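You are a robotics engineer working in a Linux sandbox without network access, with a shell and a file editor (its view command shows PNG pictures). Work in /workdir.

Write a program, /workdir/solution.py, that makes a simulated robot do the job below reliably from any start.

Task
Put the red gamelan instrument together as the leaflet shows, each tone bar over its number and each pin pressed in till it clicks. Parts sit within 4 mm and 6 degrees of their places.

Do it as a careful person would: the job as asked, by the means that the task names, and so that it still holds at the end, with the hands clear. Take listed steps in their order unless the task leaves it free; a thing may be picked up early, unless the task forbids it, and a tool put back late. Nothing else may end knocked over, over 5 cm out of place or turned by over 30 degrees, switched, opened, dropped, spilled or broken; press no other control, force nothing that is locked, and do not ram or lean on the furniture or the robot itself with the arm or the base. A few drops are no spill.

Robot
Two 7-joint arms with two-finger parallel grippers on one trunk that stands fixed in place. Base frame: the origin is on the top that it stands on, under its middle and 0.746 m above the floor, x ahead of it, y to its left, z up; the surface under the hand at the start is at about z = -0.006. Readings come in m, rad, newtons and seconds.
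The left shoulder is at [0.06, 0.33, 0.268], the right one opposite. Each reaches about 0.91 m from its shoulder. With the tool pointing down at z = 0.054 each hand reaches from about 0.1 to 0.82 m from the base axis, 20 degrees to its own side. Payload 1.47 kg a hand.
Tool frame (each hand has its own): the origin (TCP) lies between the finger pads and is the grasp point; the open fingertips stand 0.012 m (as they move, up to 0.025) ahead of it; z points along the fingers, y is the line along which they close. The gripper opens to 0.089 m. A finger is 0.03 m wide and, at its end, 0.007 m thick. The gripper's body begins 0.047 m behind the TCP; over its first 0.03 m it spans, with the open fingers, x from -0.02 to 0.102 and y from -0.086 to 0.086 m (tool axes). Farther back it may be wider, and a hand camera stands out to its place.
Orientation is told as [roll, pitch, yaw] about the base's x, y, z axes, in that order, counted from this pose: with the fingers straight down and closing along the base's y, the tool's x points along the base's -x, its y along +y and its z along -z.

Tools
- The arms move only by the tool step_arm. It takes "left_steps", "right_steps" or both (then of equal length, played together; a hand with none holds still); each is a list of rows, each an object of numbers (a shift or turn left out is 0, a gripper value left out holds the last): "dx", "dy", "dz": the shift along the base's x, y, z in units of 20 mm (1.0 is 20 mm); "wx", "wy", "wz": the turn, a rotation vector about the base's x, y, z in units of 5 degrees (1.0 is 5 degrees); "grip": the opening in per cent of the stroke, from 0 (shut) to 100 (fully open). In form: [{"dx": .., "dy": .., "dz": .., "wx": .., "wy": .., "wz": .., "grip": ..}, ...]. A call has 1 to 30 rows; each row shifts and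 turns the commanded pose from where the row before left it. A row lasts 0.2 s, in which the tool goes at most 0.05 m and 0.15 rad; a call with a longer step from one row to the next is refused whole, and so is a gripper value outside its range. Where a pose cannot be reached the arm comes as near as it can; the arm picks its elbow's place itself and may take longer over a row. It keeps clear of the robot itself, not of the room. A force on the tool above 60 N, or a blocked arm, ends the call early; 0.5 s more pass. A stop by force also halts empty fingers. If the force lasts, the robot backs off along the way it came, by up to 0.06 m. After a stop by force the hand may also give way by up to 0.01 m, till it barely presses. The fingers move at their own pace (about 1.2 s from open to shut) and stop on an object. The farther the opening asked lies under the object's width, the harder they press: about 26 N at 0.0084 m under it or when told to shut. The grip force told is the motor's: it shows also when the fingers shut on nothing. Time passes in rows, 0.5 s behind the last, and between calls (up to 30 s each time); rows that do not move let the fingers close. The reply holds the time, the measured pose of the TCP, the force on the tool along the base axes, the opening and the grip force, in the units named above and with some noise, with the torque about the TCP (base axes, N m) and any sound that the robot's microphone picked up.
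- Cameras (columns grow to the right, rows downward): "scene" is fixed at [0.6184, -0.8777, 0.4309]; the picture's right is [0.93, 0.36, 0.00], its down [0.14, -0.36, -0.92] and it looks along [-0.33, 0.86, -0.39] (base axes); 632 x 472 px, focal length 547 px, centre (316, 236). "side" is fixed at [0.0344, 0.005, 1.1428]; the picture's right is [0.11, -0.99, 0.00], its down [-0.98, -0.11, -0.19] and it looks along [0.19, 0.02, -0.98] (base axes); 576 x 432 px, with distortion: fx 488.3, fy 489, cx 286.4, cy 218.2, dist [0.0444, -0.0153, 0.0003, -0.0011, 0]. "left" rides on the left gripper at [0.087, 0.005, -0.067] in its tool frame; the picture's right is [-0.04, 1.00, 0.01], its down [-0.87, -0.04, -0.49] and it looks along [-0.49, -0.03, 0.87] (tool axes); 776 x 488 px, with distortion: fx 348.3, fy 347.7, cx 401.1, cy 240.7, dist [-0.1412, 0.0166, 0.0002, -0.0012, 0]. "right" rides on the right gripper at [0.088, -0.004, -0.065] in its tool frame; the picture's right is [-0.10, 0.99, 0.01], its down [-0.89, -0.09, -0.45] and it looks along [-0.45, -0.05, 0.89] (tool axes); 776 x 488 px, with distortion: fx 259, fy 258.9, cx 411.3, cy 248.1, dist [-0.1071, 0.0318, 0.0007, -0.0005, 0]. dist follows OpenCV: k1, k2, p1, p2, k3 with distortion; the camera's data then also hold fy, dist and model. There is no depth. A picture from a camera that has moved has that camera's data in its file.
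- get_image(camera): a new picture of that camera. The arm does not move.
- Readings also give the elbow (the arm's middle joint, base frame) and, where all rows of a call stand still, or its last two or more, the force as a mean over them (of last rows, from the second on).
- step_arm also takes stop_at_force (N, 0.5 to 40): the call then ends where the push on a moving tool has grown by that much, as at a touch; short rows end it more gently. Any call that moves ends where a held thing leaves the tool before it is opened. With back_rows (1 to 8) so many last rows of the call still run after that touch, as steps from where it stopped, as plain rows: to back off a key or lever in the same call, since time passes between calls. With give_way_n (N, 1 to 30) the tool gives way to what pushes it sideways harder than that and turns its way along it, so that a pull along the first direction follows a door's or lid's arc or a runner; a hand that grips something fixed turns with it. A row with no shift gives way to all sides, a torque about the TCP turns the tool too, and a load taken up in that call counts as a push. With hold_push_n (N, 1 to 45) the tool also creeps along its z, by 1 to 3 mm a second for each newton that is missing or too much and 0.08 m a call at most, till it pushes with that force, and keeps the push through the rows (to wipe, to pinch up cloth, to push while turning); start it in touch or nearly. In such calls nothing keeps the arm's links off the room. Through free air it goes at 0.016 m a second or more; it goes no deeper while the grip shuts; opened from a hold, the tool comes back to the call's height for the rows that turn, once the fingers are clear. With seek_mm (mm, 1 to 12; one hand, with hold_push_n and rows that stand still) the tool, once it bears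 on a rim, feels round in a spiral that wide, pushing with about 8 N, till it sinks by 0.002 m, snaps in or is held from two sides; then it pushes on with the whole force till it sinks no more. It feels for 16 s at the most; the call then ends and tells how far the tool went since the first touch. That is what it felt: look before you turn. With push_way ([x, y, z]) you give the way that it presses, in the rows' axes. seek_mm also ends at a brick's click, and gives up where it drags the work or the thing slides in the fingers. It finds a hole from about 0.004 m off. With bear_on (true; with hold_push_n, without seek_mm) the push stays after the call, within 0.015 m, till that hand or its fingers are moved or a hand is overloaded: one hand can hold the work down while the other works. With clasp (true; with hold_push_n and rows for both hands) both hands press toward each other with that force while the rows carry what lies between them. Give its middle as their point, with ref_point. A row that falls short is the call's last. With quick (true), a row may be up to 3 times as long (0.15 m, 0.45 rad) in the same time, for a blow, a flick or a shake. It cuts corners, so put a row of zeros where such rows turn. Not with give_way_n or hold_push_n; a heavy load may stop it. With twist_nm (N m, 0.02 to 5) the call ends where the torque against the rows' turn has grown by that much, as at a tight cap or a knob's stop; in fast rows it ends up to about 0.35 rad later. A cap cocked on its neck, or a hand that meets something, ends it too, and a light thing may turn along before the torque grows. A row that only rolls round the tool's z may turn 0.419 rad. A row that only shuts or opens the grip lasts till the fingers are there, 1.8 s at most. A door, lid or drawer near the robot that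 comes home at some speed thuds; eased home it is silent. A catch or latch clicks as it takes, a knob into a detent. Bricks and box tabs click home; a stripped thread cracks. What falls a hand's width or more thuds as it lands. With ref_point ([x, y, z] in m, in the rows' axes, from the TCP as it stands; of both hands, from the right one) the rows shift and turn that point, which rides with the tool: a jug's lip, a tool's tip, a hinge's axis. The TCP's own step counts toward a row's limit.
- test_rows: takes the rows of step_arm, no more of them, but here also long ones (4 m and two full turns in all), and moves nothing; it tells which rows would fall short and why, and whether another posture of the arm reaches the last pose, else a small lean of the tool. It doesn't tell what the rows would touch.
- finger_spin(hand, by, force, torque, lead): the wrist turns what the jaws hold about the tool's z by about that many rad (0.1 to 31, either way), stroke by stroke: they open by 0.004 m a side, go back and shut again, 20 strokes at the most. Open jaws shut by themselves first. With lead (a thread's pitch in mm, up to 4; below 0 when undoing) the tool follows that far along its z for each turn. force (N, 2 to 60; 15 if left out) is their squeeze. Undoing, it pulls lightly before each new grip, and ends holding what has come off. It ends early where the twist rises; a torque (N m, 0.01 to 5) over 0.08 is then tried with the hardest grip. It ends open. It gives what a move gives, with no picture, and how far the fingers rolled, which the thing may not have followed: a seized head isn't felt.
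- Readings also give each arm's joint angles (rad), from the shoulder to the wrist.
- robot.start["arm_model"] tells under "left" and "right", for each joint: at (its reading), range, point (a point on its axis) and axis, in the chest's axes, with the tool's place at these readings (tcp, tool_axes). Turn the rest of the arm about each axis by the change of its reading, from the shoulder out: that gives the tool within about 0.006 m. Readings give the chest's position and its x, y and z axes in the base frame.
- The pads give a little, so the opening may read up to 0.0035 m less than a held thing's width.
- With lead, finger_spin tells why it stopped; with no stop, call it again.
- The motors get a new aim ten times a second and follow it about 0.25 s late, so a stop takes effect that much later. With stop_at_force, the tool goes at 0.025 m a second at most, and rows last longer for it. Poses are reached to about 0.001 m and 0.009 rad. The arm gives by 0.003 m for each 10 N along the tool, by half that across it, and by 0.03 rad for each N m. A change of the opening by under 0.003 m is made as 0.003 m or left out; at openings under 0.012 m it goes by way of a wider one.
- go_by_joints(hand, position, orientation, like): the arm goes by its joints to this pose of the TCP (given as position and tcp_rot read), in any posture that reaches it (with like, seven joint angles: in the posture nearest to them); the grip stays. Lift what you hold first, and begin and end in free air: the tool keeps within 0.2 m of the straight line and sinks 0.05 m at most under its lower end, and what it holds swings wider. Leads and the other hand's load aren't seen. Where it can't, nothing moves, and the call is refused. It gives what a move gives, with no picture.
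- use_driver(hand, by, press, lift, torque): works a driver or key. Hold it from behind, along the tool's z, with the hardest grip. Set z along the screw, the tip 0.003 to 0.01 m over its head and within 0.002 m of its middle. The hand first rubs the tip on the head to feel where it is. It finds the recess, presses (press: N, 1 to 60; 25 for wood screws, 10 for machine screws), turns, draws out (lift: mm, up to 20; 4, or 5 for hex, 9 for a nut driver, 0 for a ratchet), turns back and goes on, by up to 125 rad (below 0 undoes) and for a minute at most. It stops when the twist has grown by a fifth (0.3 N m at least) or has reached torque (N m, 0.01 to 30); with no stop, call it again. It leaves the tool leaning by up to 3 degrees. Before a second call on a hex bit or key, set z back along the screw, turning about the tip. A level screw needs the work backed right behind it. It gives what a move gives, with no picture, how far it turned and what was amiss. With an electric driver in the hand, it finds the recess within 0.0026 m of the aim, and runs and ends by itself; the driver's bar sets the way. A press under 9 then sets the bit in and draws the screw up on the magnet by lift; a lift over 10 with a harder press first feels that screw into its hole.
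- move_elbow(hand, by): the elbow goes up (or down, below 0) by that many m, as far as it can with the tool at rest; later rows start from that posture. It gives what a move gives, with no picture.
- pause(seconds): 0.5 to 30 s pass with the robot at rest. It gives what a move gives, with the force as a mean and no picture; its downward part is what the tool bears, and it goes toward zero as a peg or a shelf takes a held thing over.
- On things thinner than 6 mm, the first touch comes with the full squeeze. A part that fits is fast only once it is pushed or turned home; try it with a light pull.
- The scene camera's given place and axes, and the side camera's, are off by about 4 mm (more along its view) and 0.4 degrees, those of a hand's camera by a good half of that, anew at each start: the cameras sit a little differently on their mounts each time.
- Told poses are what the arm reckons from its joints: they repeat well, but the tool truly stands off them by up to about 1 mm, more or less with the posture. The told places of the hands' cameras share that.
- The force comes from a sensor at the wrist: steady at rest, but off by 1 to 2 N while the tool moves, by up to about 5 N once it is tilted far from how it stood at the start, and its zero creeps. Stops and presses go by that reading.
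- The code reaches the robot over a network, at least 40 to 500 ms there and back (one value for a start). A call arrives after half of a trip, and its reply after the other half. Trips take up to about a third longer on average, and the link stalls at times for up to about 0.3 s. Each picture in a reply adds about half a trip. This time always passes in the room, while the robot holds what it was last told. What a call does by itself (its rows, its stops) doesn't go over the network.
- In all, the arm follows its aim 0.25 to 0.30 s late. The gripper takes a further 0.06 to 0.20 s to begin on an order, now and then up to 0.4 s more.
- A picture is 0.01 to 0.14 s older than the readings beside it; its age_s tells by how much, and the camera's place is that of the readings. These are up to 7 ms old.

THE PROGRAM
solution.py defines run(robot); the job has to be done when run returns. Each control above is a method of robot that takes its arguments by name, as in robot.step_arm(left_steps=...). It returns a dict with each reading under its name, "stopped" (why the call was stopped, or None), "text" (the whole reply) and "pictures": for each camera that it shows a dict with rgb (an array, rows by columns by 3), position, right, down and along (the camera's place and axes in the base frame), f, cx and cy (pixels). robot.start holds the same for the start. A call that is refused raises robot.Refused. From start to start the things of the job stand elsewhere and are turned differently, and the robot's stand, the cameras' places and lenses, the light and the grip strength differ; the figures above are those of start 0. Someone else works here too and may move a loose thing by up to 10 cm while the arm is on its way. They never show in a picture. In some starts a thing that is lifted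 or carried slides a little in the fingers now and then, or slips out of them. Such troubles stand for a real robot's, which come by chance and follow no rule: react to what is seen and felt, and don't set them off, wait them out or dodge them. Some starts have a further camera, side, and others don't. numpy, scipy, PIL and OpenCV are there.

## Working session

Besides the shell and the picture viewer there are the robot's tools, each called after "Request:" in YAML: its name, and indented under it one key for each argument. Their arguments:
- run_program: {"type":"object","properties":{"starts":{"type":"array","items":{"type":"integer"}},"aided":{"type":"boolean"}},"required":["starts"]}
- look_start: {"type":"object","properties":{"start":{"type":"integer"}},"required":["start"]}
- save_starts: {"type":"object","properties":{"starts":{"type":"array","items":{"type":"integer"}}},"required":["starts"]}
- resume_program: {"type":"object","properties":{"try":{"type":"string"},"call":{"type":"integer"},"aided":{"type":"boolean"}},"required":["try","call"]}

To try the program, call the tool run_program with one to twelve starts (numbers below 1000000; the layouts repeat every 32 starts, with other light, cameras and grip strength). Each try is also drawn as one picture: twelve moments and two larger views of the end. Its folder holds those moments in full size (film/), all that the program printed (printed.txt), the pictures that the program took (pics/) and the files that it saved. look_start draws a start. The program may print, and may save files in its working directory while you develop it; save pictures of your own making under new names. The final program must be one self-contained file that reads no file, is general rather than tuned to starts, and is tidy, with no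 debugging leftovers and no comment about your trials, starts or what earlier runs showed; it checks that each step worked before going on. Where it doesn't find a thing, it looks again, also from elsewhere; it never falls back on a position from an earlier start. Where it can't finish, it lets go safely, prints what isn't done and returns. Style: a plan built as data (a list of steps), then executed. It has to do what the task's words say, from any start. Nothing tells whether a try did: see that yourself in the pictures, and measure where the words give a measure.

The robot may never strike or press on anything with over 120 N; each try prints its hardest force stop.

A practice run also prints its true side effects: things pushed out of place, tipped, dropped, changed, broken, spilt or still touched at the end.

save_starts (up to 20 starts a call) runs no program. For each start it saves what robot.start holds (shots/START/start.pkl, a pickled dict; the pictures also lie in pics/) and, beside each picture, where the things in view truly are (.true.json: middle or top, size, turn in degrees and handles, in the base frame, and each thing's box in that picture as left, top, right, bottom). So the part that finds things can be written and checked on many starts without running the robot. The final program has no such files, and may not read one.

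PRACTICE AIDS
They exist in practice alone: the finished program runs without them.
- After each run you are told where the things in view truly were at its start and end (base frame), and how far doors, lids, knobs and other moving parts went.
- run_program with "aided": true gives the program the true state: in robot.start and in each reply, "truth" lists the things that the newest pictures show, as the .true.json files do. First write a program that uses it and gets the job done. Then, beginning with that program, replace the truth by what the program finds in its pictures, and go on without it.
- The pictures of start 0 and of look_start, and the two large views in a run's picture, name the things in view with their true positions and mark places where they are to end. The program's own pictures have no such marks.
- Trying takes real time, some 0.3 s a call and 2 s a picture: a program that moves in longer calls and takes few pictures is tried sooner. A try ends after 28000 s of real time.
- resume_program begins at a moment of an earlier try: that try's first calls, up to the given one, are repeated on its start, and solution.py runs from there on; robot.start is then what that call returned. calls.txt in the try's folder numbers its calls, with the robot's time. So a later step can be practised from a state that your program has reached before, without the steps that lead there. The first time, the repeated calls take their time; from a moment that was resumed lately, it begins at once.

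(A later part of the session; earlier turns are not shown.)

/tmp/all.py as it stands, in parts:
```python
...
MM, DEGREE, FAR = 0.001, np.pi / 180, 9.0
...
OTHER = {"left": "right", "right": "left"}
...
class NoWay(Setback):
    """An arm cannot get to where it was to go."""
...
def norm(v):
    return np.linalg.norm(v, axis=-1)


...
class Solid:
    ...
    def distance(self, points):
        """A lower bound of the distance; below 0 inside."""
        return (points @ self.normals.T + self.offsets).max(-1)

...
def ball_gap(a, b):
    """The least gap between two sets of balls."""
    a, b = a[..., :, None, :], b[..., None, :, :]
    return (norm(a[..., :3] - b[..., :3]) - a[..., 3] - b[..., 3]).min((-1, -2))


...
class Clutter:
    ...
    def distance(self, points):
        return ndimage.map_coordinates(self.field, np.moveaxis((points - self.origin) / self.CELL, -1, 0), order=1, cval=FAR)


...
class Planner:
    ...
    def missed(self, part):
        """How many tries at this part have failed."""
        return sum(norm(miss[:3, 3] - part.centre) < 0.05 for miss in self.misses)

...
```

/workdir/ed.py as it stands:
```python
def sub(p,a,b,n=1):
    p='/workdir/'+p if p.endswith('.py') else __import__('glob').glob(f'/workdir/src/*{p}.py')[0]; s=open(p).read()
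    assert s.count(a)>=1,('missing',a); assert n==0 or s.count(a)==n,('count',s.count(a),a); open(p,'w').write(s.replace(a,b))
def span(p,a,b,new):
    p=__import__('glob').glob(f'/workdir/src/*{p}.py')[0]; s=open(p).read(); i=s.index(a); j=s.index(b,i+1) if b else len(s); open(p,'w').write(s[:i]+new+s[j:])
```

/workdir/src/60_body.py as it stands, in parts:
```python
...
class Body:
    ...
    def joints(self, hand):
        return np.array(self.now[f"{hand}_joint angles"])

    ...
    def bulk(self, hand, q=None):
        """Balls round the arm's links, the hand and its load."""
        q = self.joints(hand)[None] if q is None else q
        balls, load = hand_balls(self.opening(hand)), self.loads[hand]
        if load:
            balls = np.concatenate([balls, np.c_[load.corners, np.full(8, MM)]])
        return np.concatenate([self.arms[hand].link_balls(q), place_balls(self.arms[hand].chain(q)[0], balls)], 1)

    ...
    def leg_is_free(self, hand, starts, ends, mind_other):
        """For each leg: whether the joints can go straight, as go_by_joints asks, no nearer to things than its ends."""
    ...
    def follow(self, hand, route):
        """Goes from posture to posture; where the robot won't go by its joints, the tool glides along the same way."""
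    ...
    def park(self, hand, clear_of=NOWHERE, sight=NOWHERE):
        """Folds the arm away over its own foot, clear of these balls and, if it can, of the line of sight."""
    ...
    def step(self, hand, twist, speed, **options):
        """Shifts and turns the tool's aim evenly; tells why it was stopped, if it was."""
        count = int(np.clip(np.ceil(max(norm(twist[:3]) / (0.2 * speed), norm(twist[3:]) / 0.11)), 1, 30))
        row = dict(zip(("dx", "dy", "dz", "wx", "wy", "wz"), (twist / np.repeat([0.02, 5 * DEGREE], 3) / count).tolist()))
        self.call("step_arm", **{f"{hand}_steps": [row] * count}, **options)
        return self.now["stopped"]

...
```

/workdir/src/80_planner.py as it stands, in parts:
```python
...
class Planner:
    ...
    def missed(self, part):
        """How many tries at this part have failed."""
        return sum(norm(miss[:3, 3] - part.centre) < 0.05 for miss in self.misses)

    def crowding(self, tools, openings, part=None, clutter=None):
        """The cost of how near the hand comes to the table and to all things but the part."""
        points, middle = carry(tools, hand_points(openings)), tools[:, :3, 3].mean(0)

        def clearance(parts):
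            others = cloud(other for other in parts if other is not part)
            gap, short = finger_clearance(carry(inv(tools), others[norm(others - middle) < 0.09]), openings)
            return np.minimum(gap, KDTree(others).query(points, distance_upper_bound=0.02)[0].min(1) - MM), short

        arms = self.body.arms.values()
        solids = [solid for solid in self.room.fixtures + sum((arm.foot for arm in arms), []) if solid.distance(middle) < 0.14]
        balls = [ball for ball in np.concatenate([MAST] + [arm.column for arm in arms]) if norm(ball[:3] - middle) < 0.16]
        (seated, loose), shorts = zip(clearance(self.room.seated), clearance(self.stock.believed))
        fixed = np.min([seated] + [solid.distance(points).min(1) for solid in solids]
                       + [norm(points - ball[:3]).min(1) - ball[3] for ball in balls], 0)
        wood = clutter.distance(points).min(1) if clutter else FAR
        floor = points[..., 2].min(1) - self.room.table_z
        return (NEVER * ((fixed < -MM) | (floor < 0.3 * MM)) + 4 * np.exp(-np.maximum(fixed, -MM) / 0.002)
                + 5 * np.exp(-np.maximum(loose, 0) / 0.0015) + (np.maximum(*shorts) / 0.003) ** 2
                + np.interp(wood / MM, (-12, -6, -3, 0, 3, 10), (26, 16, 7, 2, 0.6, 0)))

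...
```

View /workdir/v/a.png

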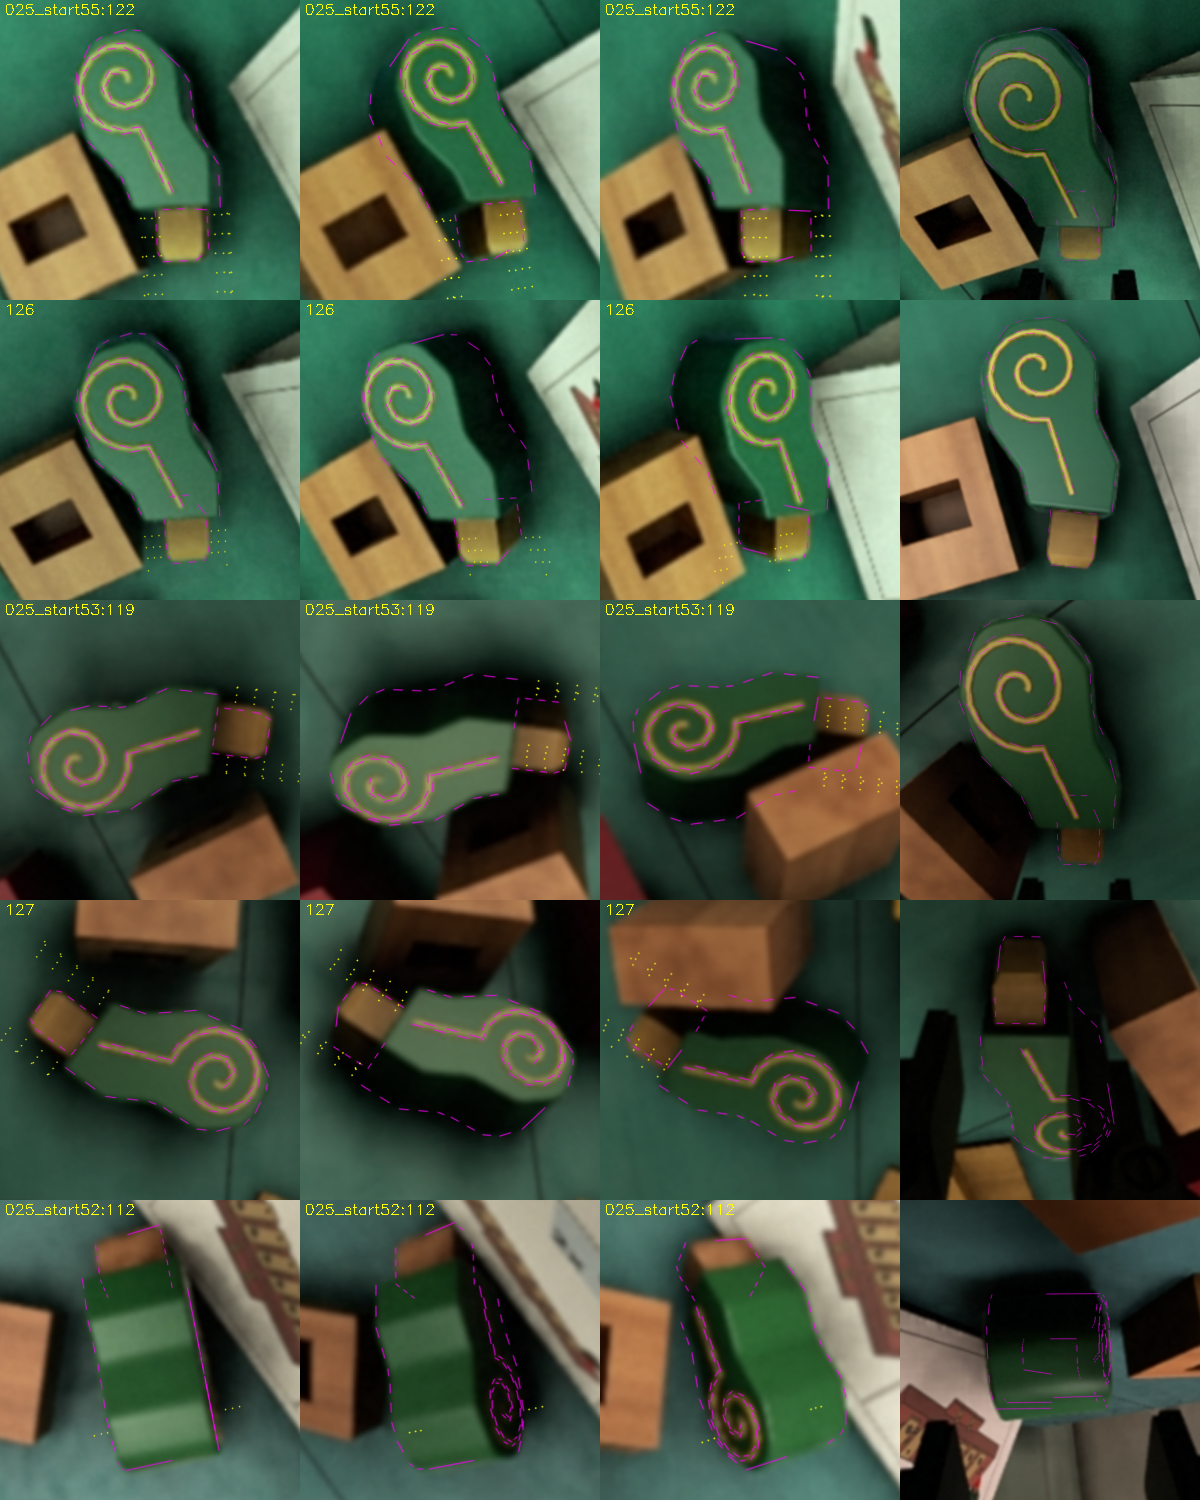

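```bash
cd /workdir && ./py exp/why.py 025_start55:121 125 025_start53:118 122 2>&1 | cut -c1-260; grep -n "def hand_points" -A28 src/10_arm.py; grep -n "def finger_clearance" -A16 src/10_arm.py; grep -n "def tip_reach" -A4 src/10_arm.py
```

```text
025_start55:121 <scroll [549.315 355.983  12.689] 0.62> -> Way(3.4 left use 1 c 0.0 w 16 o 22) 0.8s
     Way(2.6 left use 1 c 0.0 w 16 o 22) seated 69.2 fix 18.5 foot 338.5 loose 401.8 clut -0.0 floor 7.5 lean 0 y [1. 0. 0.] x 19
     Way(2.3 left use 2 c 0.4 w 41 o 53) seated 134.8 fix 5.5 foot 366.1 loose 486.9 clut 4.5 floor 4.5 lean 38 y [1. 0. 0.] x -41
125 <scroll [549.048 355.416  12.689] 0.62> -> Way(3.6 right use 1 c 0.3 w 16 o 22) 1.5s
     Way(2.8 left use 1 c 0.3 w 16 o 22) seated 38.8 fix 25.4 foot 325.0 loose 332.6 clut 1.7 floor 1.2 lean 30 y [1. 0. 0.] x 19
     Way(2.0 left use 2 c 0.2 w 40 o 46) seated 112.6 fix 2.9 foot 346.9 loose 468.0 clut 5.3 floor 11.9 lean 0 y [1. 0. 0.] x -52
025_start53:118 <scroll [464.816 295.241  12.573] 0.59> -> Way(3.3 left use 1 c 0.1 w 17 o 23) 0.6s
     Way(2.5 left use 1 c 0.1 w 17 o 23) seated 57.0 fix 34.2 foot 268.1 loose 496.6 clut 2.3 floor 7.9 lean 0 y [1. 0. 0.] x 23
     Way(0.3 left use 2 c 0.0 w 43 o 55) seated 21.3 fix 6.9 foot 248.4 loose 508.7 clut 10.4 floor 13.5 lean 0 y [-1. -0.  0.] x 47
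122 <scroll [464.819 295.309  12.573] 0.59> -> Way(2.9 left use 1 c 0.1 w 17 o 23) 0.6s
     Way(2.1 left use 1 c 0.1 w 17 o 23) seated 57.1 fix 34.5 foot 268.0 loose 496.7 clut 3.2 floor 7.9 lean 0 y [1. 0. 0.] x 23
     Way(0.3 left use 2 c 0.1 w 65 o 77) seated 26.6 fix 7.0 foot 233.2 loose 535.6 clut 20.9 floor 15.1 lean 0 y [ 0.87 -0.5   0.  ] x -33
26:def hand_points(openings):
27-    """Points on the fingers, the palm and the camera for each opening, in the tool frame."""
28-    half, tip = openings[:, None] / 2, tip_reach(openings)[:, None]
29-    out, back = np.array([(0, 0), (3, 0), (6, 0), (6, 7), (12, 13), (12, 21), (12, 30), (13, 39)]).T * MM
30-    share = np.linspace(0.2, 1, 5)
31-    y = np.c_[half + out, (1 - share) * (half + 0.013) + share * (0.058 + 0.68 * half)]
32-    z = np.c_[tip - back, (1 - share) * (tip - 0.039) + share * (-0.041 - 0.45 * half)]
33-    sides = [np.stack([np.full_like(y, x), side * y, z], -1) for x in np.linspace(-1, 1, 5) * FINGER_HALF for side in (1, -1)]
34-    palm = np.concatenate([box((-0.025, 0.005, 0.035), np.linspace(-0.053, 0.053, 5), [-0.046]),
35-                           box((0.075, 0.114), (-0.022, 0.022), [-0.066]), box([-0.058], (-0.018, 0.018), [-0.084])])
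36-    return np.concatenate(sides + [np.broadcast_to(palm, (len(y),) + palm.shape)], 1)
37-
38-
39-def finger_clearance(points, openings):
40-    """How far the fingers and their links keep from points in the tool frame, and how far short they would land on them."""
41-    out, back = np.abs(points[..., 1]) - openings[:, None] / 2, tip_reach(openings)[:, None] - points[..., 2]
42-    thickness = np.interp(back, (0.007, 0.013), (0.006, 0.012)) + np.maximum(back - 0.039, 0) * (1.55 - 9 * openings[:, None])
43-    beyond = np.stack([np.abs(points[..., 0]) - FINGER_HALF, np.maximum(-out, out - thickness), np.maximum(-back, back - 0.07)], -1)
44-    short = np.minimum(back - out * (out > 0.006), 0.014).max(-1, where=beyond.max(-1) < -MM, initial=0)
45-    return (norm(np.maximum(beyond, 0)) + np.minimum(beyond.max(-1), 0)).min(-1, initial=FAR), short
46-
47-
48-def hand_balls(opening):
49-    """Balls (x, y, z, radius) that cover the hand, in the tool frame; the first six are the fingers'."""
50-    half = opening / 2
51-    pairs = [(0, half + 0.005, tip_reach(opening) - 0.012, 0.019), (0, half + 0.018, -0.022, 0.023),
52-             (0, 0.042 + 0.66 * half, -0.052, 0.02), (0.005, 0.025, -0.075, 0.037), (0, 0.015, -0.125, 0.042)]
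53-    single = [(0, 0, -0.18, 0.05), (-0.042, 0, -0.103, 0.027), (0.094, 0, -0.083, 0.025), (0.06, 0, -0.11, 0.018)]
54-    return np.array([(x, side * y, z, r) for x, y, z, r in pairs for side in (1, -1)] + single)
39:def finger_clearance(points, openings):
40-    """How far the fingers and their links keep from points in the tool frame, and how far short they would land on them."""
41-    out, back = np.abs(points[..., 1]) - openings[:, None] / 2, tip_reach(openings)[:, None] - points[..., 2]
42-    thickness = np.interp(back, (0.007, 0.013), (0.006, 0.012)) + np.maximum(back - 0.039, 0) * (1.55 - 9 * openings[:, None])
43-    beyond = np.stack([np.abs(points[..., 0]) - FINGER_HALF, np.maximum(-out, out - thickness), np.maximum(-back, back - 0.07)], -1)
44-    short = np.minimum(back - out * (out > 0.006), 0.014).max(-1, where=beyond.max(-1) < -MM, initial=0)
45-    return (norm(np.maximum(beyond, 0)) + np.minimum(beyond.max(-1), 0)).min(-1, initial=FAR), short
46-
47-
48-def hand_balls(opening):
49-    """Balls (x, y, z, radius) that cover the hand, in the tool frame; the first six are the fingers'."""
50-    half = opening / 2
51-    pairs = [(0, half + 0.005, tip_reach(opening) - 0.012, 0.019), (0, half + 0.018, -0.022, 0.023),
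52-             (0, 0.042 + 0.66 * half, -0.052, 0.02), (0.005, 0.025, -0.075, 0.037), (0, 0.015, -0.125, 0.042)]
53-    single = [(0, 0, -0.18, 0.05), (-0.042, 0, -0.103, 0.027), (0.094, 0, -0.083, 0.025), (0.06, 0, -0.11, 0.018)]
54-    return np.array([(x, side * y, z, r) for x, y, z, r in pairs for side in (1, -1)] + single)
55-
12:def tip_reach(opening):
13-    """How far the fingertips stand ahead of the TCP; the fingers swing on 55 mm links."""
14-    return np.sqrt(0.055 ** 2 - (opening / 2 - 0.009) ** 2) - 0.0299
15-
16-
```

View /workdir/v/a.png

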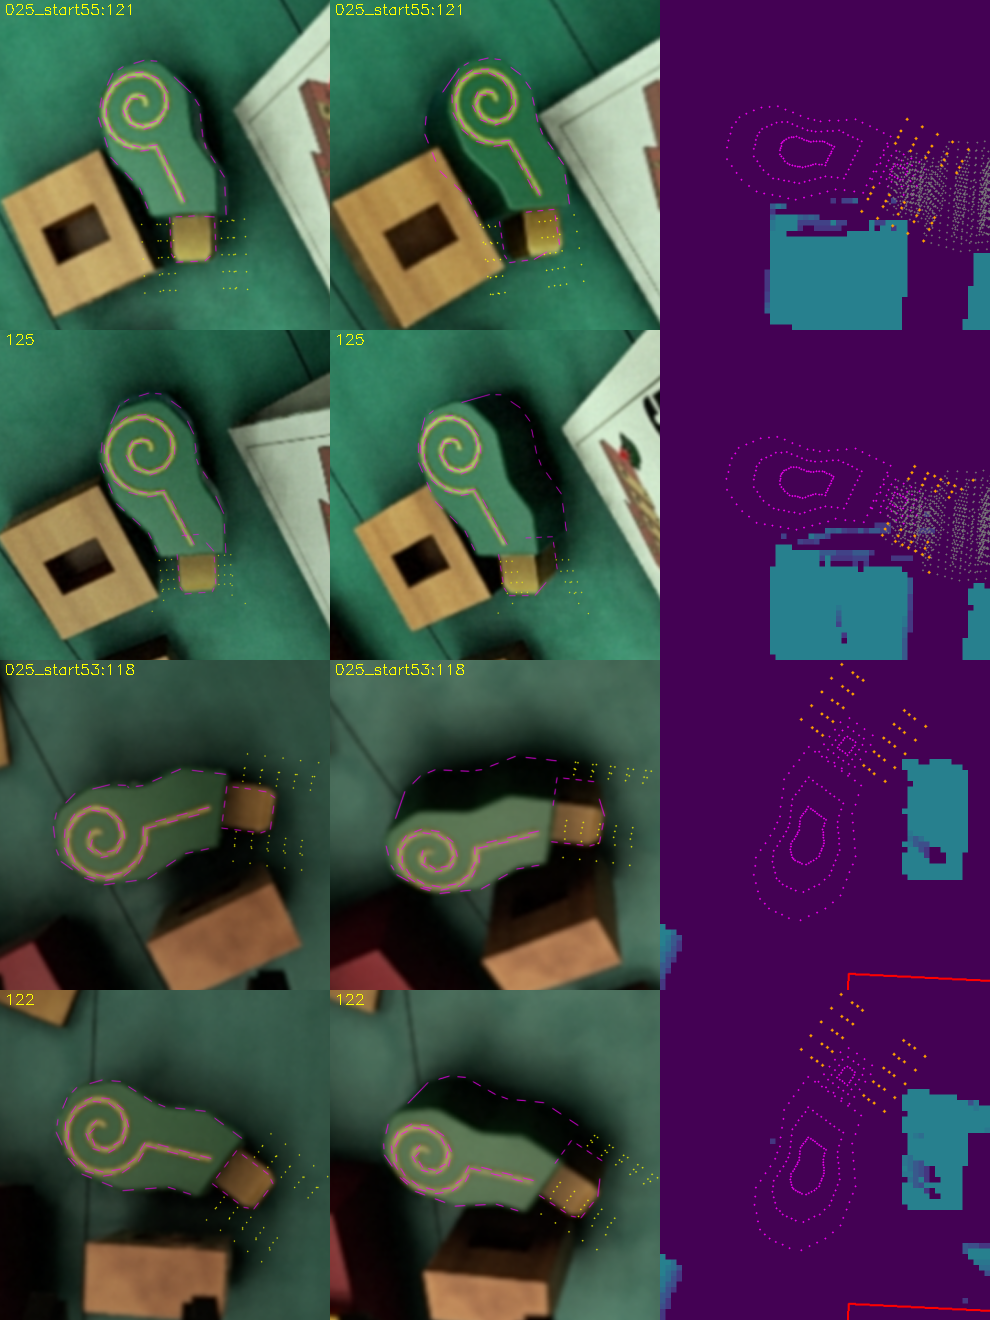

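```bash
cd /workdir && ./lg 025_start52 548 600 190; cat src/60_body.py
```

```text
[548 1222s] r st [-88.5 -22.4 -29.3] p [510.2 -141. 219.2] F [-0.8 -0.2 0.5] w 14.7
[550 1225s] r st [-114.8 -27.5 -10.6] p [395.7 -168.6 208.6] F [-0.5 -0.1 0.7] w 14.7
[551 1225s] take_stock e98 scroll 0.07 -> <scroll [535.6 -171.7 50.8] 0.57> (6.2s)
[551 1225s] choose e99 <scroll [535.6 -171.7 50.8] 0.57> -> Way(0.5 left use 0 c 0.0 w 40 o 52) (0.1s)
[551 1225s] >> pick_up e100 <scroll [535.6 -171.7 50.8] 0.57> Way(0.5 left use 0 c 0.0 w 40 o 52)
[552 1235s] r go p [307.8 -522.2 482.4] F [-0.3 0. 0.7] w 14.7
[553 1237s] r go p [215.7 -486.1 559.6] F [-0.4 -0.3 0.4] w 14.7
[554 1241s] l go p [560.8 309.1 532.8] F [-0.5 -0.7 0.3] w 0.0
[555 1243s] l go p [536.8 -168. 182.7] F [-0.5 -0.4 -0.2] w 0.0
[556 1246s] l st [0 0 0] p [538. -168.1 181.8] F [-0.4 -0.3 -0.2] w 51.5
[557 1248s] l st [0.1 -0.1 -38.7] sf=6.0 p [537.8 -167.9 143.7] F [0.1 -0.1 -0.1] w 51.5
[559 1252s] l st [-1. -2.2 -50.6] sf=4.0 p [537.2 -170.9 93.4] F [-0.1 -0.2 0.2] w 51.5
[560 1254s] l st [0 0 0] p [537.5 -170.5 93.7] F [0.3 -0.4 0.8] w 39.5
[561 1256s] l st [0. 0. 30.] sf=40 p [537.1 -170.2 123.3] F [-0.4 -0.1 -1.3] w 39.5
[562 1260s] l st [0. 0. 116.5] p [535.8 -168.2 238.9] F [-0.4 -0.6 -0.8] w 39.5
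[562 1260s] >> insert e101 left fit the left scroll
[563 1260s] REFUSED go_by_joints left [0.6, 1.22, 1.53, 0.36, -1.36, 1.86, -0.36] [0.38, -0.12, 0.77, 1.71, -0.66, 1.7, -0.8] it found no way there; nothing moved
[564 1262s] l st [-52.7 -21. 123.4] p [535.8 -168.4 238.9] F [-0.5 -0.6 -0.7] w 39.5
[564 1262s] !! insert e101 go_by_joints was refused: it found no way there; nothing moved
[564 1262s] !! carry_out e97 go_by_joints was refused: it found no way there; nothing moved
[565 1263s] l st [0 0 0] p [535.8 -168.4 238.9] F [-0.4 -0.4 -1.1] w 39.5
[565 1263s] >> set_down e102 left
[566 1263s] REFUSED go_by_joints left [0.6, 1.22, 1.53, 0.36, -1.36, 1.86, -0.36] [0.56, 0.54, 0.77, 1.19, -0.63, 1.47, -1.05] it found no way there; nothing moved
[567 1267s] l st [-34.1 -35.4 57.6] p [502. -203.4 297.2] F [0.1 -0.1 -0.9] w 39.5
[568 1268s] l st [-37.9 -20.4 32.4] p [463.8 -223.9 329.9] F [-0.3 -0.5 -0.3] w 39.5
[569 1270s] l st [-30.1 -3.9 11.1] p [434.4 -227.6 340.2] F [-0.1 -0.1 -1.2] w 39.5
[570 1271s] l st [-18.2 11.4 -2.5] p [415.8 -217.3 337.3] F [-0.6 -0.4 -1.6] w 39.5
[571 1272s] l st [-3.5 27. -10. ] p [412.2 -188.7 327.7] F [-0.2 -0.1 -0.6] w 39.5
[572 1276s] l go p [399.9 200.7 240.2] F [-0.2 -0.8 -1. ] w 39.5
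[573 1283s] l st [0.1 -0.7 -141.7] sf=6.0 p [399.8 200.2 97.5] F [0.1 -0.6 -0.9] w 39.5
[574 1286s] l st [0.2 -0.2 -49. ] sf=3 p [400.3 200. 86.5] F [-0.6 -0.4 0.2] w 39.5 TOUCH
[575 1287s] l st [0 0 0] p [400.3 200. 86.4] F [-0.3 -0.5 0. ] w 48.8
[576 1289s] l st [0. 0. 30.] sf=20 p [399.7 200.1 116.6] F [-0.2 -0.5 0. ] w 48.8
[577 1291s] l st [0. 0. 65.6] p [399.6 200.4 182.4] F [0.1 -0.3 -0.2] w 48.8
[577 1291s] >> carry_out e103 fit the left scroll
[578 1294s] l go p [487.1 173.6 251.9] F [-0.1 -0.2 -0.2] w 48.8
[580 1297s] l st [-57.1 98.4 -40.7] p [429.8 271.4 211.3] F [-0.1 -0.7 -0.1] w 48.8
[582 1300s] l st [-105.2 70.4 -3.4] p [324.8 342.1 206.9] F [-0.1 -0.3 -0.3] w 48.8
[583 1300s] take_stock e104 scroll 0.07 -> <scroll [408.5 221. 16.3] 0.53> (11.9s)
[583 1300s] choose e105 <scroll [408.5 221. 16.3] 0.53> -> Way(3.0 left use 0 c 0.2 w 40 o 52) (0.2s)
[583 1300s] >> pick_up e106 <scroll [408.5 221. 16.3] 0.53> Way(3.0 left use 0 c 0.2 w 40 o 52)
[584 1315s] l go p [434.8 271.2 181.6] F [-0.3 -0.4 -0.3] w 48.8
[585 1317s] l st [0 0 0] p [434.8 271.4 182.1] F [-0.6 -0.2 -0.2] w 52.0
[586 1322s] l st [-0.3 0. -97.8] sf=6.0 p [434.2 271.3 83.7] F [-0.2 -0.4 0.2] w 52.0
[588 1326s] l st [-10.3 -21.3 -43.3] sf=4.0 p [423.8 250.7 40.9] F [-0.2 -0.5 -0.2] w 52.0
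[589 1328s] l st [0 0 0] p [424.6 250.7 41. ] F [-0.4 -0.4 -0.3] w 39.5
[590 1330s] l st [0. 0. 30.] sf=40 p [424.5 250.5 71.2] F [-0.3 -0.3 -1.3] w 39.5
[591 1332s] l st [0. 0. 147.8] p [424.1 251.1 219.2] F [-0.1 -0.6 -1.3] w 39.5
[591 1332s] >> insert e107 left fit the left scroll
[592 1335s] l go p [352. 246.2 346.6] F [-0.4 -0.6 -1.5] w 39.5
[593 1337s] l go p [236.7 226.3 236.5] F [-0.3 -0.3 -1.1] w 39.5
[594 1342s] l st [-0.1 -0.2 -76.8] sf=6.0 p [236.4 226.4 159.6] F [-0.3 -0.4 -1. ] w 39.5
[595 1342s] trough_drift -> [0.8 -0.4 0. 0. 0. -0. ] (0.0s)
[596 1345s] l st [0.2 -0.3 -12.9] sf=4.0 p [236.5 226.3 146.7] F [0.2 -0.4 -1.1] w 39.5
[597 1347s] l st [0.1 -0.2 -13. ] sf=4.0 p [236.9 226.1 134.3] F [1.8 -0.1 -0.6] w 39.5
[598 1350s] l st [0. 0. -19.4] sf=10 p [236.5 226.9 120.8] F [-0.3 -0.4 -0.2] w 39.5 TOUCH
[599 1351s] l st [0 0 0] p [236.4 225.7 120.7] F [-0.3 -0.6 -0.1] w 48.8
[600 1354s] l st [4.8 -19.4 28.8] sf=20 p [241.2 206.8 149.6] F [-0.1 -0.4 -0.3] w 48.8
# --------------------------------------------------------------------------
# Moving and looking
# --------------------------------------------------------------------------

NOWHERE, EMPTY = np.array([[FAR, FAR, FAR, 0]]), 0.0015


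class Body:
    """The robot's controls. Moves through free air are checked against the room and the robot."""

    def __init__(self, robot, room):
        self.robot, self.room, self.now, self.heard = robot, room, robot.start, ""
        self.arms = {hand: Arm(hand, robot.start) for hand in HANDS}
        self.loads, self.random = dict.fromkeys(HANDS), np.random.default_rng(0)
        self.mounts = {hand: inv(self.tool(hand)) @ self.look(hand).frame for hand in HANDS}

    def call(self, control, **arguments):
        widths = {hand: self.opening(hand) for hand, load in self.loads.items() if load}
        try:
            self.now = getattr(self.robot, control)(**arguments)
        except self.robot.Refused as refusal:
            raise NoWay(f"{control} was refused: {refusal}") from refusal
        self.heard += self.now.get("heard") or ""
        for hand, width in widths.items():
            if self.opening(hand) < max(0.7 * width, EMPTY) or f"({hand} hand): the held thing left" in (self.now["stopped"] or ""):
                raise Slip(f"the {self.loads[hand].kind.name} slipped")

    def tool(self, hand):
        rot = Rotation.from_euler("xyz", self.now[f"{hand}_tcp_rot"]).as_matrix()
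        return pose(rot @ TOOL_DOWN, self.now[f"{hand}_position"])

    def joints(self, hand):
        return np.array(self.now[f"{hand}_joint angles"])

    def opening(self, hand):
        return np.clip(self.now[f"{hand}_gripper_width"], 0, STROKE)

    def force(self, hand):
        return np.array(self.now[f"{hand}_contact_force"])

    def bulk(self, hand, q=None):
        """Balls round the arm's links, the hand and its load."""
        q = self.joints(hand)[None] if q is None else q
        balls, load = hand_balls(self.opening(hand)), self.loads[hand]
        if load:
            balls = np.concatenate([balls, np.c_[load.corners, np.full(8, MM)]])
        return np.concatenate([self.arms[hand].link_balls(q), place_balls(self.arms[hand].chain(q)[0], balls)], 1)

    def gap(self, hand, q, low=False):
        """How clear the postures are of all but the other arm; low leaves out the fingers and the clutter."""
        balls = self.bulk(hand, q)
        floating = balls[:, :13] if low else balls
        if low:
            balls = np.concatenate([balls[:, :13], balls[:, 19:27]], 1)
        own = np.minimum(ball_gap(balls[:, 12:], self.arms[hand].column), ball_gap(balls[:, 12:], balls[:, :5]))
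        return np.min([self.room.gap(balls), (floating[..., 2] - floating[..., 3]).min(1) - self.room.ceiling,
                       ball_gap(balls, np.concatenate([MAST, self.arms[OTHER[hand]].berth])), own - (0.008 if low else 0.015)], 0)

    def reach(self, hand, stages, low=False):
        """Postures for ways that pass through the stages' poses, and which ways are good."""
        q, good = self.arms[hand].solve(stages[0])
        good &= self.gap(hand, q) > 0.004
        postures = [q]
        for goals in stages[1:]:
            q = q.copy()
            if good.any():
                q[good], fine = self.arms[hand].solve(goals[good], q[good])
                good[good] = fine & (self.gap(hand, q[good], low) > 0.002) & (np.abs(q - postures[-1])[good].max(1) < 1.3)
            postures.append(q)
        return np.stack(postures, 1), good

    def effort(self, hand, postures):
        return np.abs(postures[:, 0] - self.joints(hand)).max(1) + 0.5 * np.abs(postures[:, :, 4]).max(1)

    def hover(self, tools, load=None):
        """The tool poses, raised till the hand and its load are over the clutter."""
        balls = place_balls(tools, hand_balls(STROKE))
        lowest = np.minimum((balls[..., 2] - balls[..., 3]).min(-1), tools[..., 2, 3] - 0.033)
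        if load:
            lowest = np.minimum(lowest, carry(tools, load.corners)[..., 2].min(-1))
        return shifted(tools, np.maximum(self.room.ceiling + 0.016 - lowest, 0)[..., None] * EZ)

    def leg_is_free(self, hand, starts, ends, mind_other):
        """For each leg: whether the joints can go straight, as go_by_joints asks, no nearer to things than its ends."""
        q = np.linspace(starts, ends, 21, axis=1)
        flat = q.reshape(-1, 7)
        gaps = self.gap(hand, flat)
        if mind_other:
            gaps = np.minimum(gaps, ball_gap(self.bulk(hand, flat), self.bulk(OTHER[hand])) - 0.05)
        gaps, way = gaps.reshape(q.shape[:2]), self.arms[hand].chain(flat)[0][:, :3, 3].reshape(len(q), -1, 3)
        return ((gaps.min(1) > np.minimum(gaps[:, [0, -1]].min(1) - 0.002, 0.002))
                & (way[..., 2].min(1) > way[:, [0, -1], 2].min(1) - 0.04)
                & (norm(way - np.linspace(way[:, 0], way[:, -1], 21, axis=1)).max(1) < 0.17))

    def route(self, hand, goal, mind_other):
        """Postures that lead to the goal, by way of up to two others."""
        start, arm = self.joints(hand), self.arms[hand]
        if self.leg_is_free(hand, start[None], goal[None], mind_other)[0]:
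            return [goal]
        for outreach, spread, count in itertools.product((0.14, -FAR), (0.15, 0.3, 0.5, 0.8), (1, 2)):
            vias = np.linspace(start, goal, count + 2)[1:-1] if count == 1 else np.array([start, goal])
            vias = vias + spread * (self.random.normal(size=(30, count, 7)) * [1, 1, 0, 1, 0.7, 0.7, 1] - [0, 1, 0, 0, 0, 0, 0])
            vias = np.clip(vias, arm.range[:, 0] + 0.15, arm.range[:, 1] - 0.15)
            ways = np.concatenate([np.tile(start, (30, 1, 1)), vias, np.tile(goal, (30, 1, 1))], 1)
            flat = vias.reshape(-1, 7)
            clear = (self.gap(hand, flat) > 0.02) & (flat[:, 3] > 0.75) & (np.abs(flat[:, 5]) > 0.35) & (arm.outreach(flat) > outreach)
            if mind_other:
                clear &= ball_gap(self.bulk(hand, flat), self.bulk(OTHER[hand])) > 0.07
            ways = ways[clear.reshape(30, count).all(1)]
            for leg in range(count + 1):
                if len(ways):
                    ways = ways[self.leg_is_free(hand, ways[:, leg], ways[:, leg + 1], mind_other)]
            if len(ways):
                return list(ways[np.abs(np.diff(ways, axis=1)).max(2).sum(1).argmin(), 1:])
        raise NoWay(f"the {hand} arm finds no free way")

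    def swing(self, hand, q):
        tool = self.arms[hand].chain(q[None])[0][0]
        self.call("go_by_joints", hand=hand, position=tool[:3, 3].tolist(), like=q.tolist(),
                  orientation=Rotation.from_matrix(tool[:3, :3] @ TOOL_DOWN).as_euler("xyz").tolist())
        if self.now["stopped"]:
            raise Setback(f"the {hand} arm was stopped: {self.now['stopped']}")

    def follow(self, hand, route):
        """Goes from posture to posture; where the robot won't go by its joints, the tool glides along the same way."""
        for q in route:
            try:
                self.swing(hand, q)
            except NoWay:
                for tool in self.arms[hand].chain(np.linspace(self.joints(hand), q, 6)[1:])[0]:
                    self.move(hand, tool)
                    if norm(twist_between(self.tool(hand), tool) * np.repeat([1, 0.1], 3)) > 0.01:
                        raise

    def park(self, hand, clear_of=NOWHERE, sight=NOWHERE):
        """Folds the arm away over its own foot, clear of these balls and, if it can, of the line of sight."""
        arm = self.arms[hand]
        radius, angle, z = combos((0.22, 0.3), np.arange(-30, 151, 15) * DEGREE, (0.36, 0.56))
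        places = arm.shoulder * [1, 1, 0] + radius[:, None] * heading(angle * np.sign(arm.shoulder[1])) + z[:, None] * EZ
        q, _ = arm.solve(pose(TOOL_DOWN, places))
        q[:, 6] = np.clip(self.joints(hand)[6], -2, 2)
        gaps = np.minimum(ball_gap(self.bulk(hand, q), clear_of), ball_gap(self.bulk(hand, q), self.bulk(OTHER[hand])))
        costs = (np.abs(angle - 0.7) + 2 * radius - z - 20 * np.minimum(gaps, 0.1) + FAR * (self.gap(hand, q) < 0.02)
                 - 8 * np.minimum(ball_gap(self.bulk(hand, q)[:, 8:], sight), 0.05))
        self.rise(hand)
        for goal in top_few(q[gaps > 0.015], -costs[gaps > 0.015], 8):
            with suppress(NoWay):
                return self.follow(hand, self.route(hand, goal, True))
        raise NoWay(f"the {hand} arm cannot get out of the way")

    def travel(self, hand, postures, sight=NOWHERE):
        """Goes to the first posture, with the other arm out of the way of all of them and of the line of sight."""
        self.rise(hand)
        route = self.route(hand, postures[0], False)
        stops = np.array([self.joints(hand), *route, *postures[1:]])
        balls = self.bulk(hand, np.linspace(stops[:-1], stops[1:], 12).reshape(-1, 7)).reshape(-1, 4)
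        other = self.bulk(OTHER[hand])[0]
        if ball_gap(other, balls) < 0.075 or ball_gap(other[8:], sight) < 0:
            self.park(OTHER[hand], balls, sight)
        self.follow(hand, route)

    def step(self, hand, twist, speed, **options):
        """Shifts and turns the tool's aim evenly; tells why it was stopped, if it was."""
        count = int(np.clip(np.ceil(max(norm(twist[:3]) / (0.2 * speed), norm(twist[3:]) / 0.11)), 1, 30))
        row = dict(zip(("dx", "dy", "dz", "wx", "wy", "wz"), (twist / np.repeat([0.02, 5 * DEGREE], 3) / count).tolist()))
        self.call("step_arm", **{f"{hand}_steps": [row] * count}, **options)
        return self.now["stopped"]

    def glide(self, hand, goal, speed=0.15, **options):
        return self.step(hand, twist_between(self.tool(hand), goal), speed, **options)

    def move(self, hand, goal, speed=0.15, **options):
        """A glide that has to get through."""
        if self.glide(hand, goal, speed, **options):
            raise Setback(f"the {hand} hand was stopped: {self.now['stopped']}")

    def rise(self, hand):
        tool = self.tool(hand)
        goal = self.hover(tool, self.loads[hand])
        if goal[2, 3] > tool[2, 3] + 0.008:
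            self.move(hand, goal)

    def grip(self, hand, opening):
        if abs(self.opening(hand) - opening) > 0.001:
            self.call("step_arm", **{f"{hand}_steps": [{"grip": float(np.clip(100 * opening / STROKE, 0, 100))}]})
        return self.opening(hand)

    def look(self, camera):
        """A new picture, with the robot, the trough and the leaflet marked as standing in its way."""
        solids, balls = list(self.room.screens), [MAST]
        for hand, arm in self.arms.items():
            solids += [Solid(carry(self.tool(hand), corners)) for corners in hand_boxes(self.opening(hand), 0.002)]
            bulk = self.bulk(hand)[0]
            balls += [arm.column, bulk[:13]] + [bulk[19:27]] * (hand != camera)
        view = View(camera, self.robot.get_image(camera=camera)["pictures"][camera], solids, np.concatenate(balls))
        if camera in self.room.camera_fixes:
            view.correct(*self.room.camera_fixes[camera])
        return view

    def sweep(self, hands, target, offsets, across=np.zeros(3)):
        """Pictures of the target from near these offsets from it, if it can be with that line across them."""
        dx, dy, dz, roll = combos((0, -0.05, 0.05, -0.11, 0.11), (0, -0.06, 0.06, -0.13, 0.13), (0, 0.06), around(12))
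        aside, options = np.c_[dx, dy, dz], []
        for hand in hands:
            eyes = target + np.array(offsets)[:, None] + aside
            tools = pose(axes(target - eyes, heading(roll)) @ turn(EX, -0.17), eyes) @ inv(self.mounts[hand])
            postures, good = self.reach(hand, tools)
            cramp = np.maximum(0.17 - np.min([self.arms[hand].outreach(q) for q in postures.swapaxes(0, 1)], 0), 0)
            costs = (self.effort(hand, postures) + 40 * norm(aside) + 60 * cramp + self.random.random(len(good)) * 0.4
                     + 10 * max(norm((target - self.arms[hand].shoulder)[:2]), 0.45) + 4 * np.abs(tools[0, :, :3, 0] @ across))
            options += [(costs[k], hand, postures[k], tools[:, k]) for k in top_few(np.flatnonzero(good), -costs[good], 2)]
        for _, hand, postures, tools in sorted(options, key=lambda option: option[0]):
            with suppress(NoWay):
                self.travel(hand, postures, np.linspace([*target, 0.12], [*(target + np.mean(offsets, 0)), 0.07], 5))
                views = [self.look(hand)]
                for tool in tools[1:]:
                    self.move(hand, tool)
                    views.append(self.look(hand))
                return views
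        raise NoWay("no camera gets a view of the place")
```

```bash
cd /workdir && cat > /tmp/e.py <<'E'
from ed import *
sub('planner','''        return sum(norm(miss[:3, 3] - part.centre) < 0.05 for miss in self.misses)''','''        return sum(norm(miss[:3, 3] - part.points).min() < 0.036 for miss in self.misses) if part else 0''')
sub('planner','''        """The cost of how near the hand comes to the table and to all things but the part."""''','''        """The cost of how near the hand comes to the table and to all things but the part; each miss widens the berth."""''')
sub('planner','''wood = clutter.distance(points).min(1) if clutter else FAR''','''wood = clutter.distance(points).min(1) - 0.002 * self.missed(part) if clutter else FAR''')
sub('body','''    def route(self, hand, goal, mind_other):
        """Postures that lead to the goal, by way of up to two others."""
        start, arm = self.joints(hand), self.arms[hand]
        if self.leg_is_free(''','''    def route(self, hand, goal, mind_other, direct=True):
        """Postures that lead to the goal, directly or by way of up to two others."""
        start, arm = self.joints(hand), self.arms[hand]
        if direct and self.leg_is_free(''')
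span('body','''        route = self.route(hand, postures[0], False)''','''    def step(''','''        for direct in (True, False, False):
            route = self.route(hand, postures[0], False, direct)
            stops = np.array([self.joints(hand), *route, *postures[1:]])
            balls = self.bulk(hand, np.linspace(stops[:-1], stops[1:], 12).reshape(-1, 7)).reshape(-1, 4)
            other = self.bulk(OTHER[hand])[0]
            if ball_gap(other, balls) < 0.075 or ball_gap(other[8:], sight) < 0:
                self.park(OTHER[hand], balls, sight)
            with suppress(NoWay):
                return self.follow(hand, route)
        raise NoWay(f"the {hand} arm does not get there")

''')
E
cat ed.py; PYTHONPATH=. python3 /tmp/e.py; grep -n "def travel" -A22 src/60_body.py; grep -n "!! pick_up" runs/02[345]_start*/log.txt | cut -c1-150
```

```text
def sub(p,a,b,n=1):
    p='/workdir/'+p if p.endswith('.py') else __import__('glob').glob(f'/workdir/src/*{p}.py')[0]; s=open(p).read()
    assert s.count(a)>=1,('missing',a); assert n==0 or s.count(a)==n,('count',s.count(a),a); open(p,'w').write(s.replace(a,b))
def span(p,a,b,new):
    p=__import__('glob').glob(f'/workdir/src/*{p}.py')[0]; s=open(p).read(); i=s.index(a); j=s.index(b,i+1) if b else len(s); open(p,'w').write(s[:i]+new+s[j:])
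151:    def travel(self, hand, postures, sight=NOWHERE):
152-        """Goes to the first posture, with the other arm out of the way of all of them and of the line of sight."""
153-        self.rise(hand)
154-        for direct in (True, False, False):
155-            route = self.route(hand, postures[0], False, direct)
156-            stops = np.array([self.joints(hand), *route, *postures[1:]])
157-            balls = self.bulk(hand, np.linspace(stops[:-1], stops[1:], 12).reshape(-1, 7)).reshape(-1, 4)
158-            other = self.bulk(OTHER[hand])[0]
159-            if ball_gap(other, balls) < 0.075 or ball_gap(other[8:], sight) < 0:
160-                self.park(OTHER[hand], balls, sight)
161-            with suppress(NoWay):
162-                return self.follow(hand, route)
163-        raise NoWay(f"the {hand} arm does not get there")
164-
165-    def step(self, hand, twist, speed, **options):
166-        """Shifts and turns the tool's aim evenly; tells why it was stopped, if it was."""
167-        count = int(np.clip(np.ceil(max(norm(twist[:3]) / (0.2 * speed), norm(twist[3:]) / 0.11)), 1, 30))
168-        row = dict(zip(("dx", "dy", "dz", "wx", "wy", "wz"), (twist / np.repeat([0.02, 5 * DEGREE], 3) / count).tolist()))
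169-        self.call("step_arm", **{f"{hand}_steps": [row] * count}, **options)
170-        return self.now["stopped"]
171-
172-    def glide(self, hand, goal, speed=0.15, **options):
173-        return self.step(hand, twist_between(self.tool(hand), goal), speed, **options)
runs/023_start32/log.txt:123:[124 245s] !! pick_up e23 the tone bar 2 slipped
runs/023_start32/log.txt:247:[229 439s] !! pick_up e49 the tone bar 5 slipped
runs/023_start49/log.txt:653:[591 1102s] !! pick_up e111 the scroll slipped
runs/024_start40/log.txt:644:[604 1104s] !! pick_up e106 the fingers did not get hold of the pin
runs/024_start40/log.txt:664:[622 1140s] !! pick_up e110 the fingers did not get hold of the pin
runs/024_start43/log.txt:98:[103 199s] !! pick_up e22 the tone bar 3 slipped
runs/024_start43/log.txt:472:[436 778s] !! pick_up e88 the fingers did not get hold of the pin
runs/024_start43/log.txt:705:[651 1182s] !! pick_up e123 the scroll slipped
runs/024_start44/log.txt:419:[391 864s] !! pick_up e80 the pin is no longer where it was
runs/024_start45/log.txt:759:[702 1252s] !! pick_up e128 the right arm cannot get out of the way
runs/024_start57/log.txt:285:[285 656s] !! pick_up e62 the fingers did not get hold of the pin
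runs/024_start59/log.txt:554:[518 1072s] !! pick_up e100 the pin is no longer where it was
runs/025_start52/log.txt:673:[622 1410s] !! pick_up e112 the fingers did not get hold of the scroll
runs/025_start53/log.txt:719:[671 1318s] !! pick_up e119 the fingers did not get hold of the scroll
runs/025_start53/log.txt:734:[684 1348s] !! pick_up e123 the fingers did not get hold of the scroll
runs/025_start53/log.txt:750:[698 1381s] !! pick_up e127 the fingers did not get hold of the scroll
runs/025_start55/log.txt:315:[296 544s] !! pick_up e67 the fingers did not get hold of the pin
runs/025_start55/log.txt:727:[678 1246s] !! pick_up e122 the fingers did not get hold of the scroll
runs/025_start55/log.txt:744:[693 1284s] !! pick_up e126 the fingers did not get hold of the scroll
runs/025_start55/log.txt:761:[708 1317s] !! pick_up e130 the fingers did not get hold of the scroll
runs/025_start55/log.txt:778:[723 1352s] !! pick_up e134 the fingers did not get hold of the scroll
```

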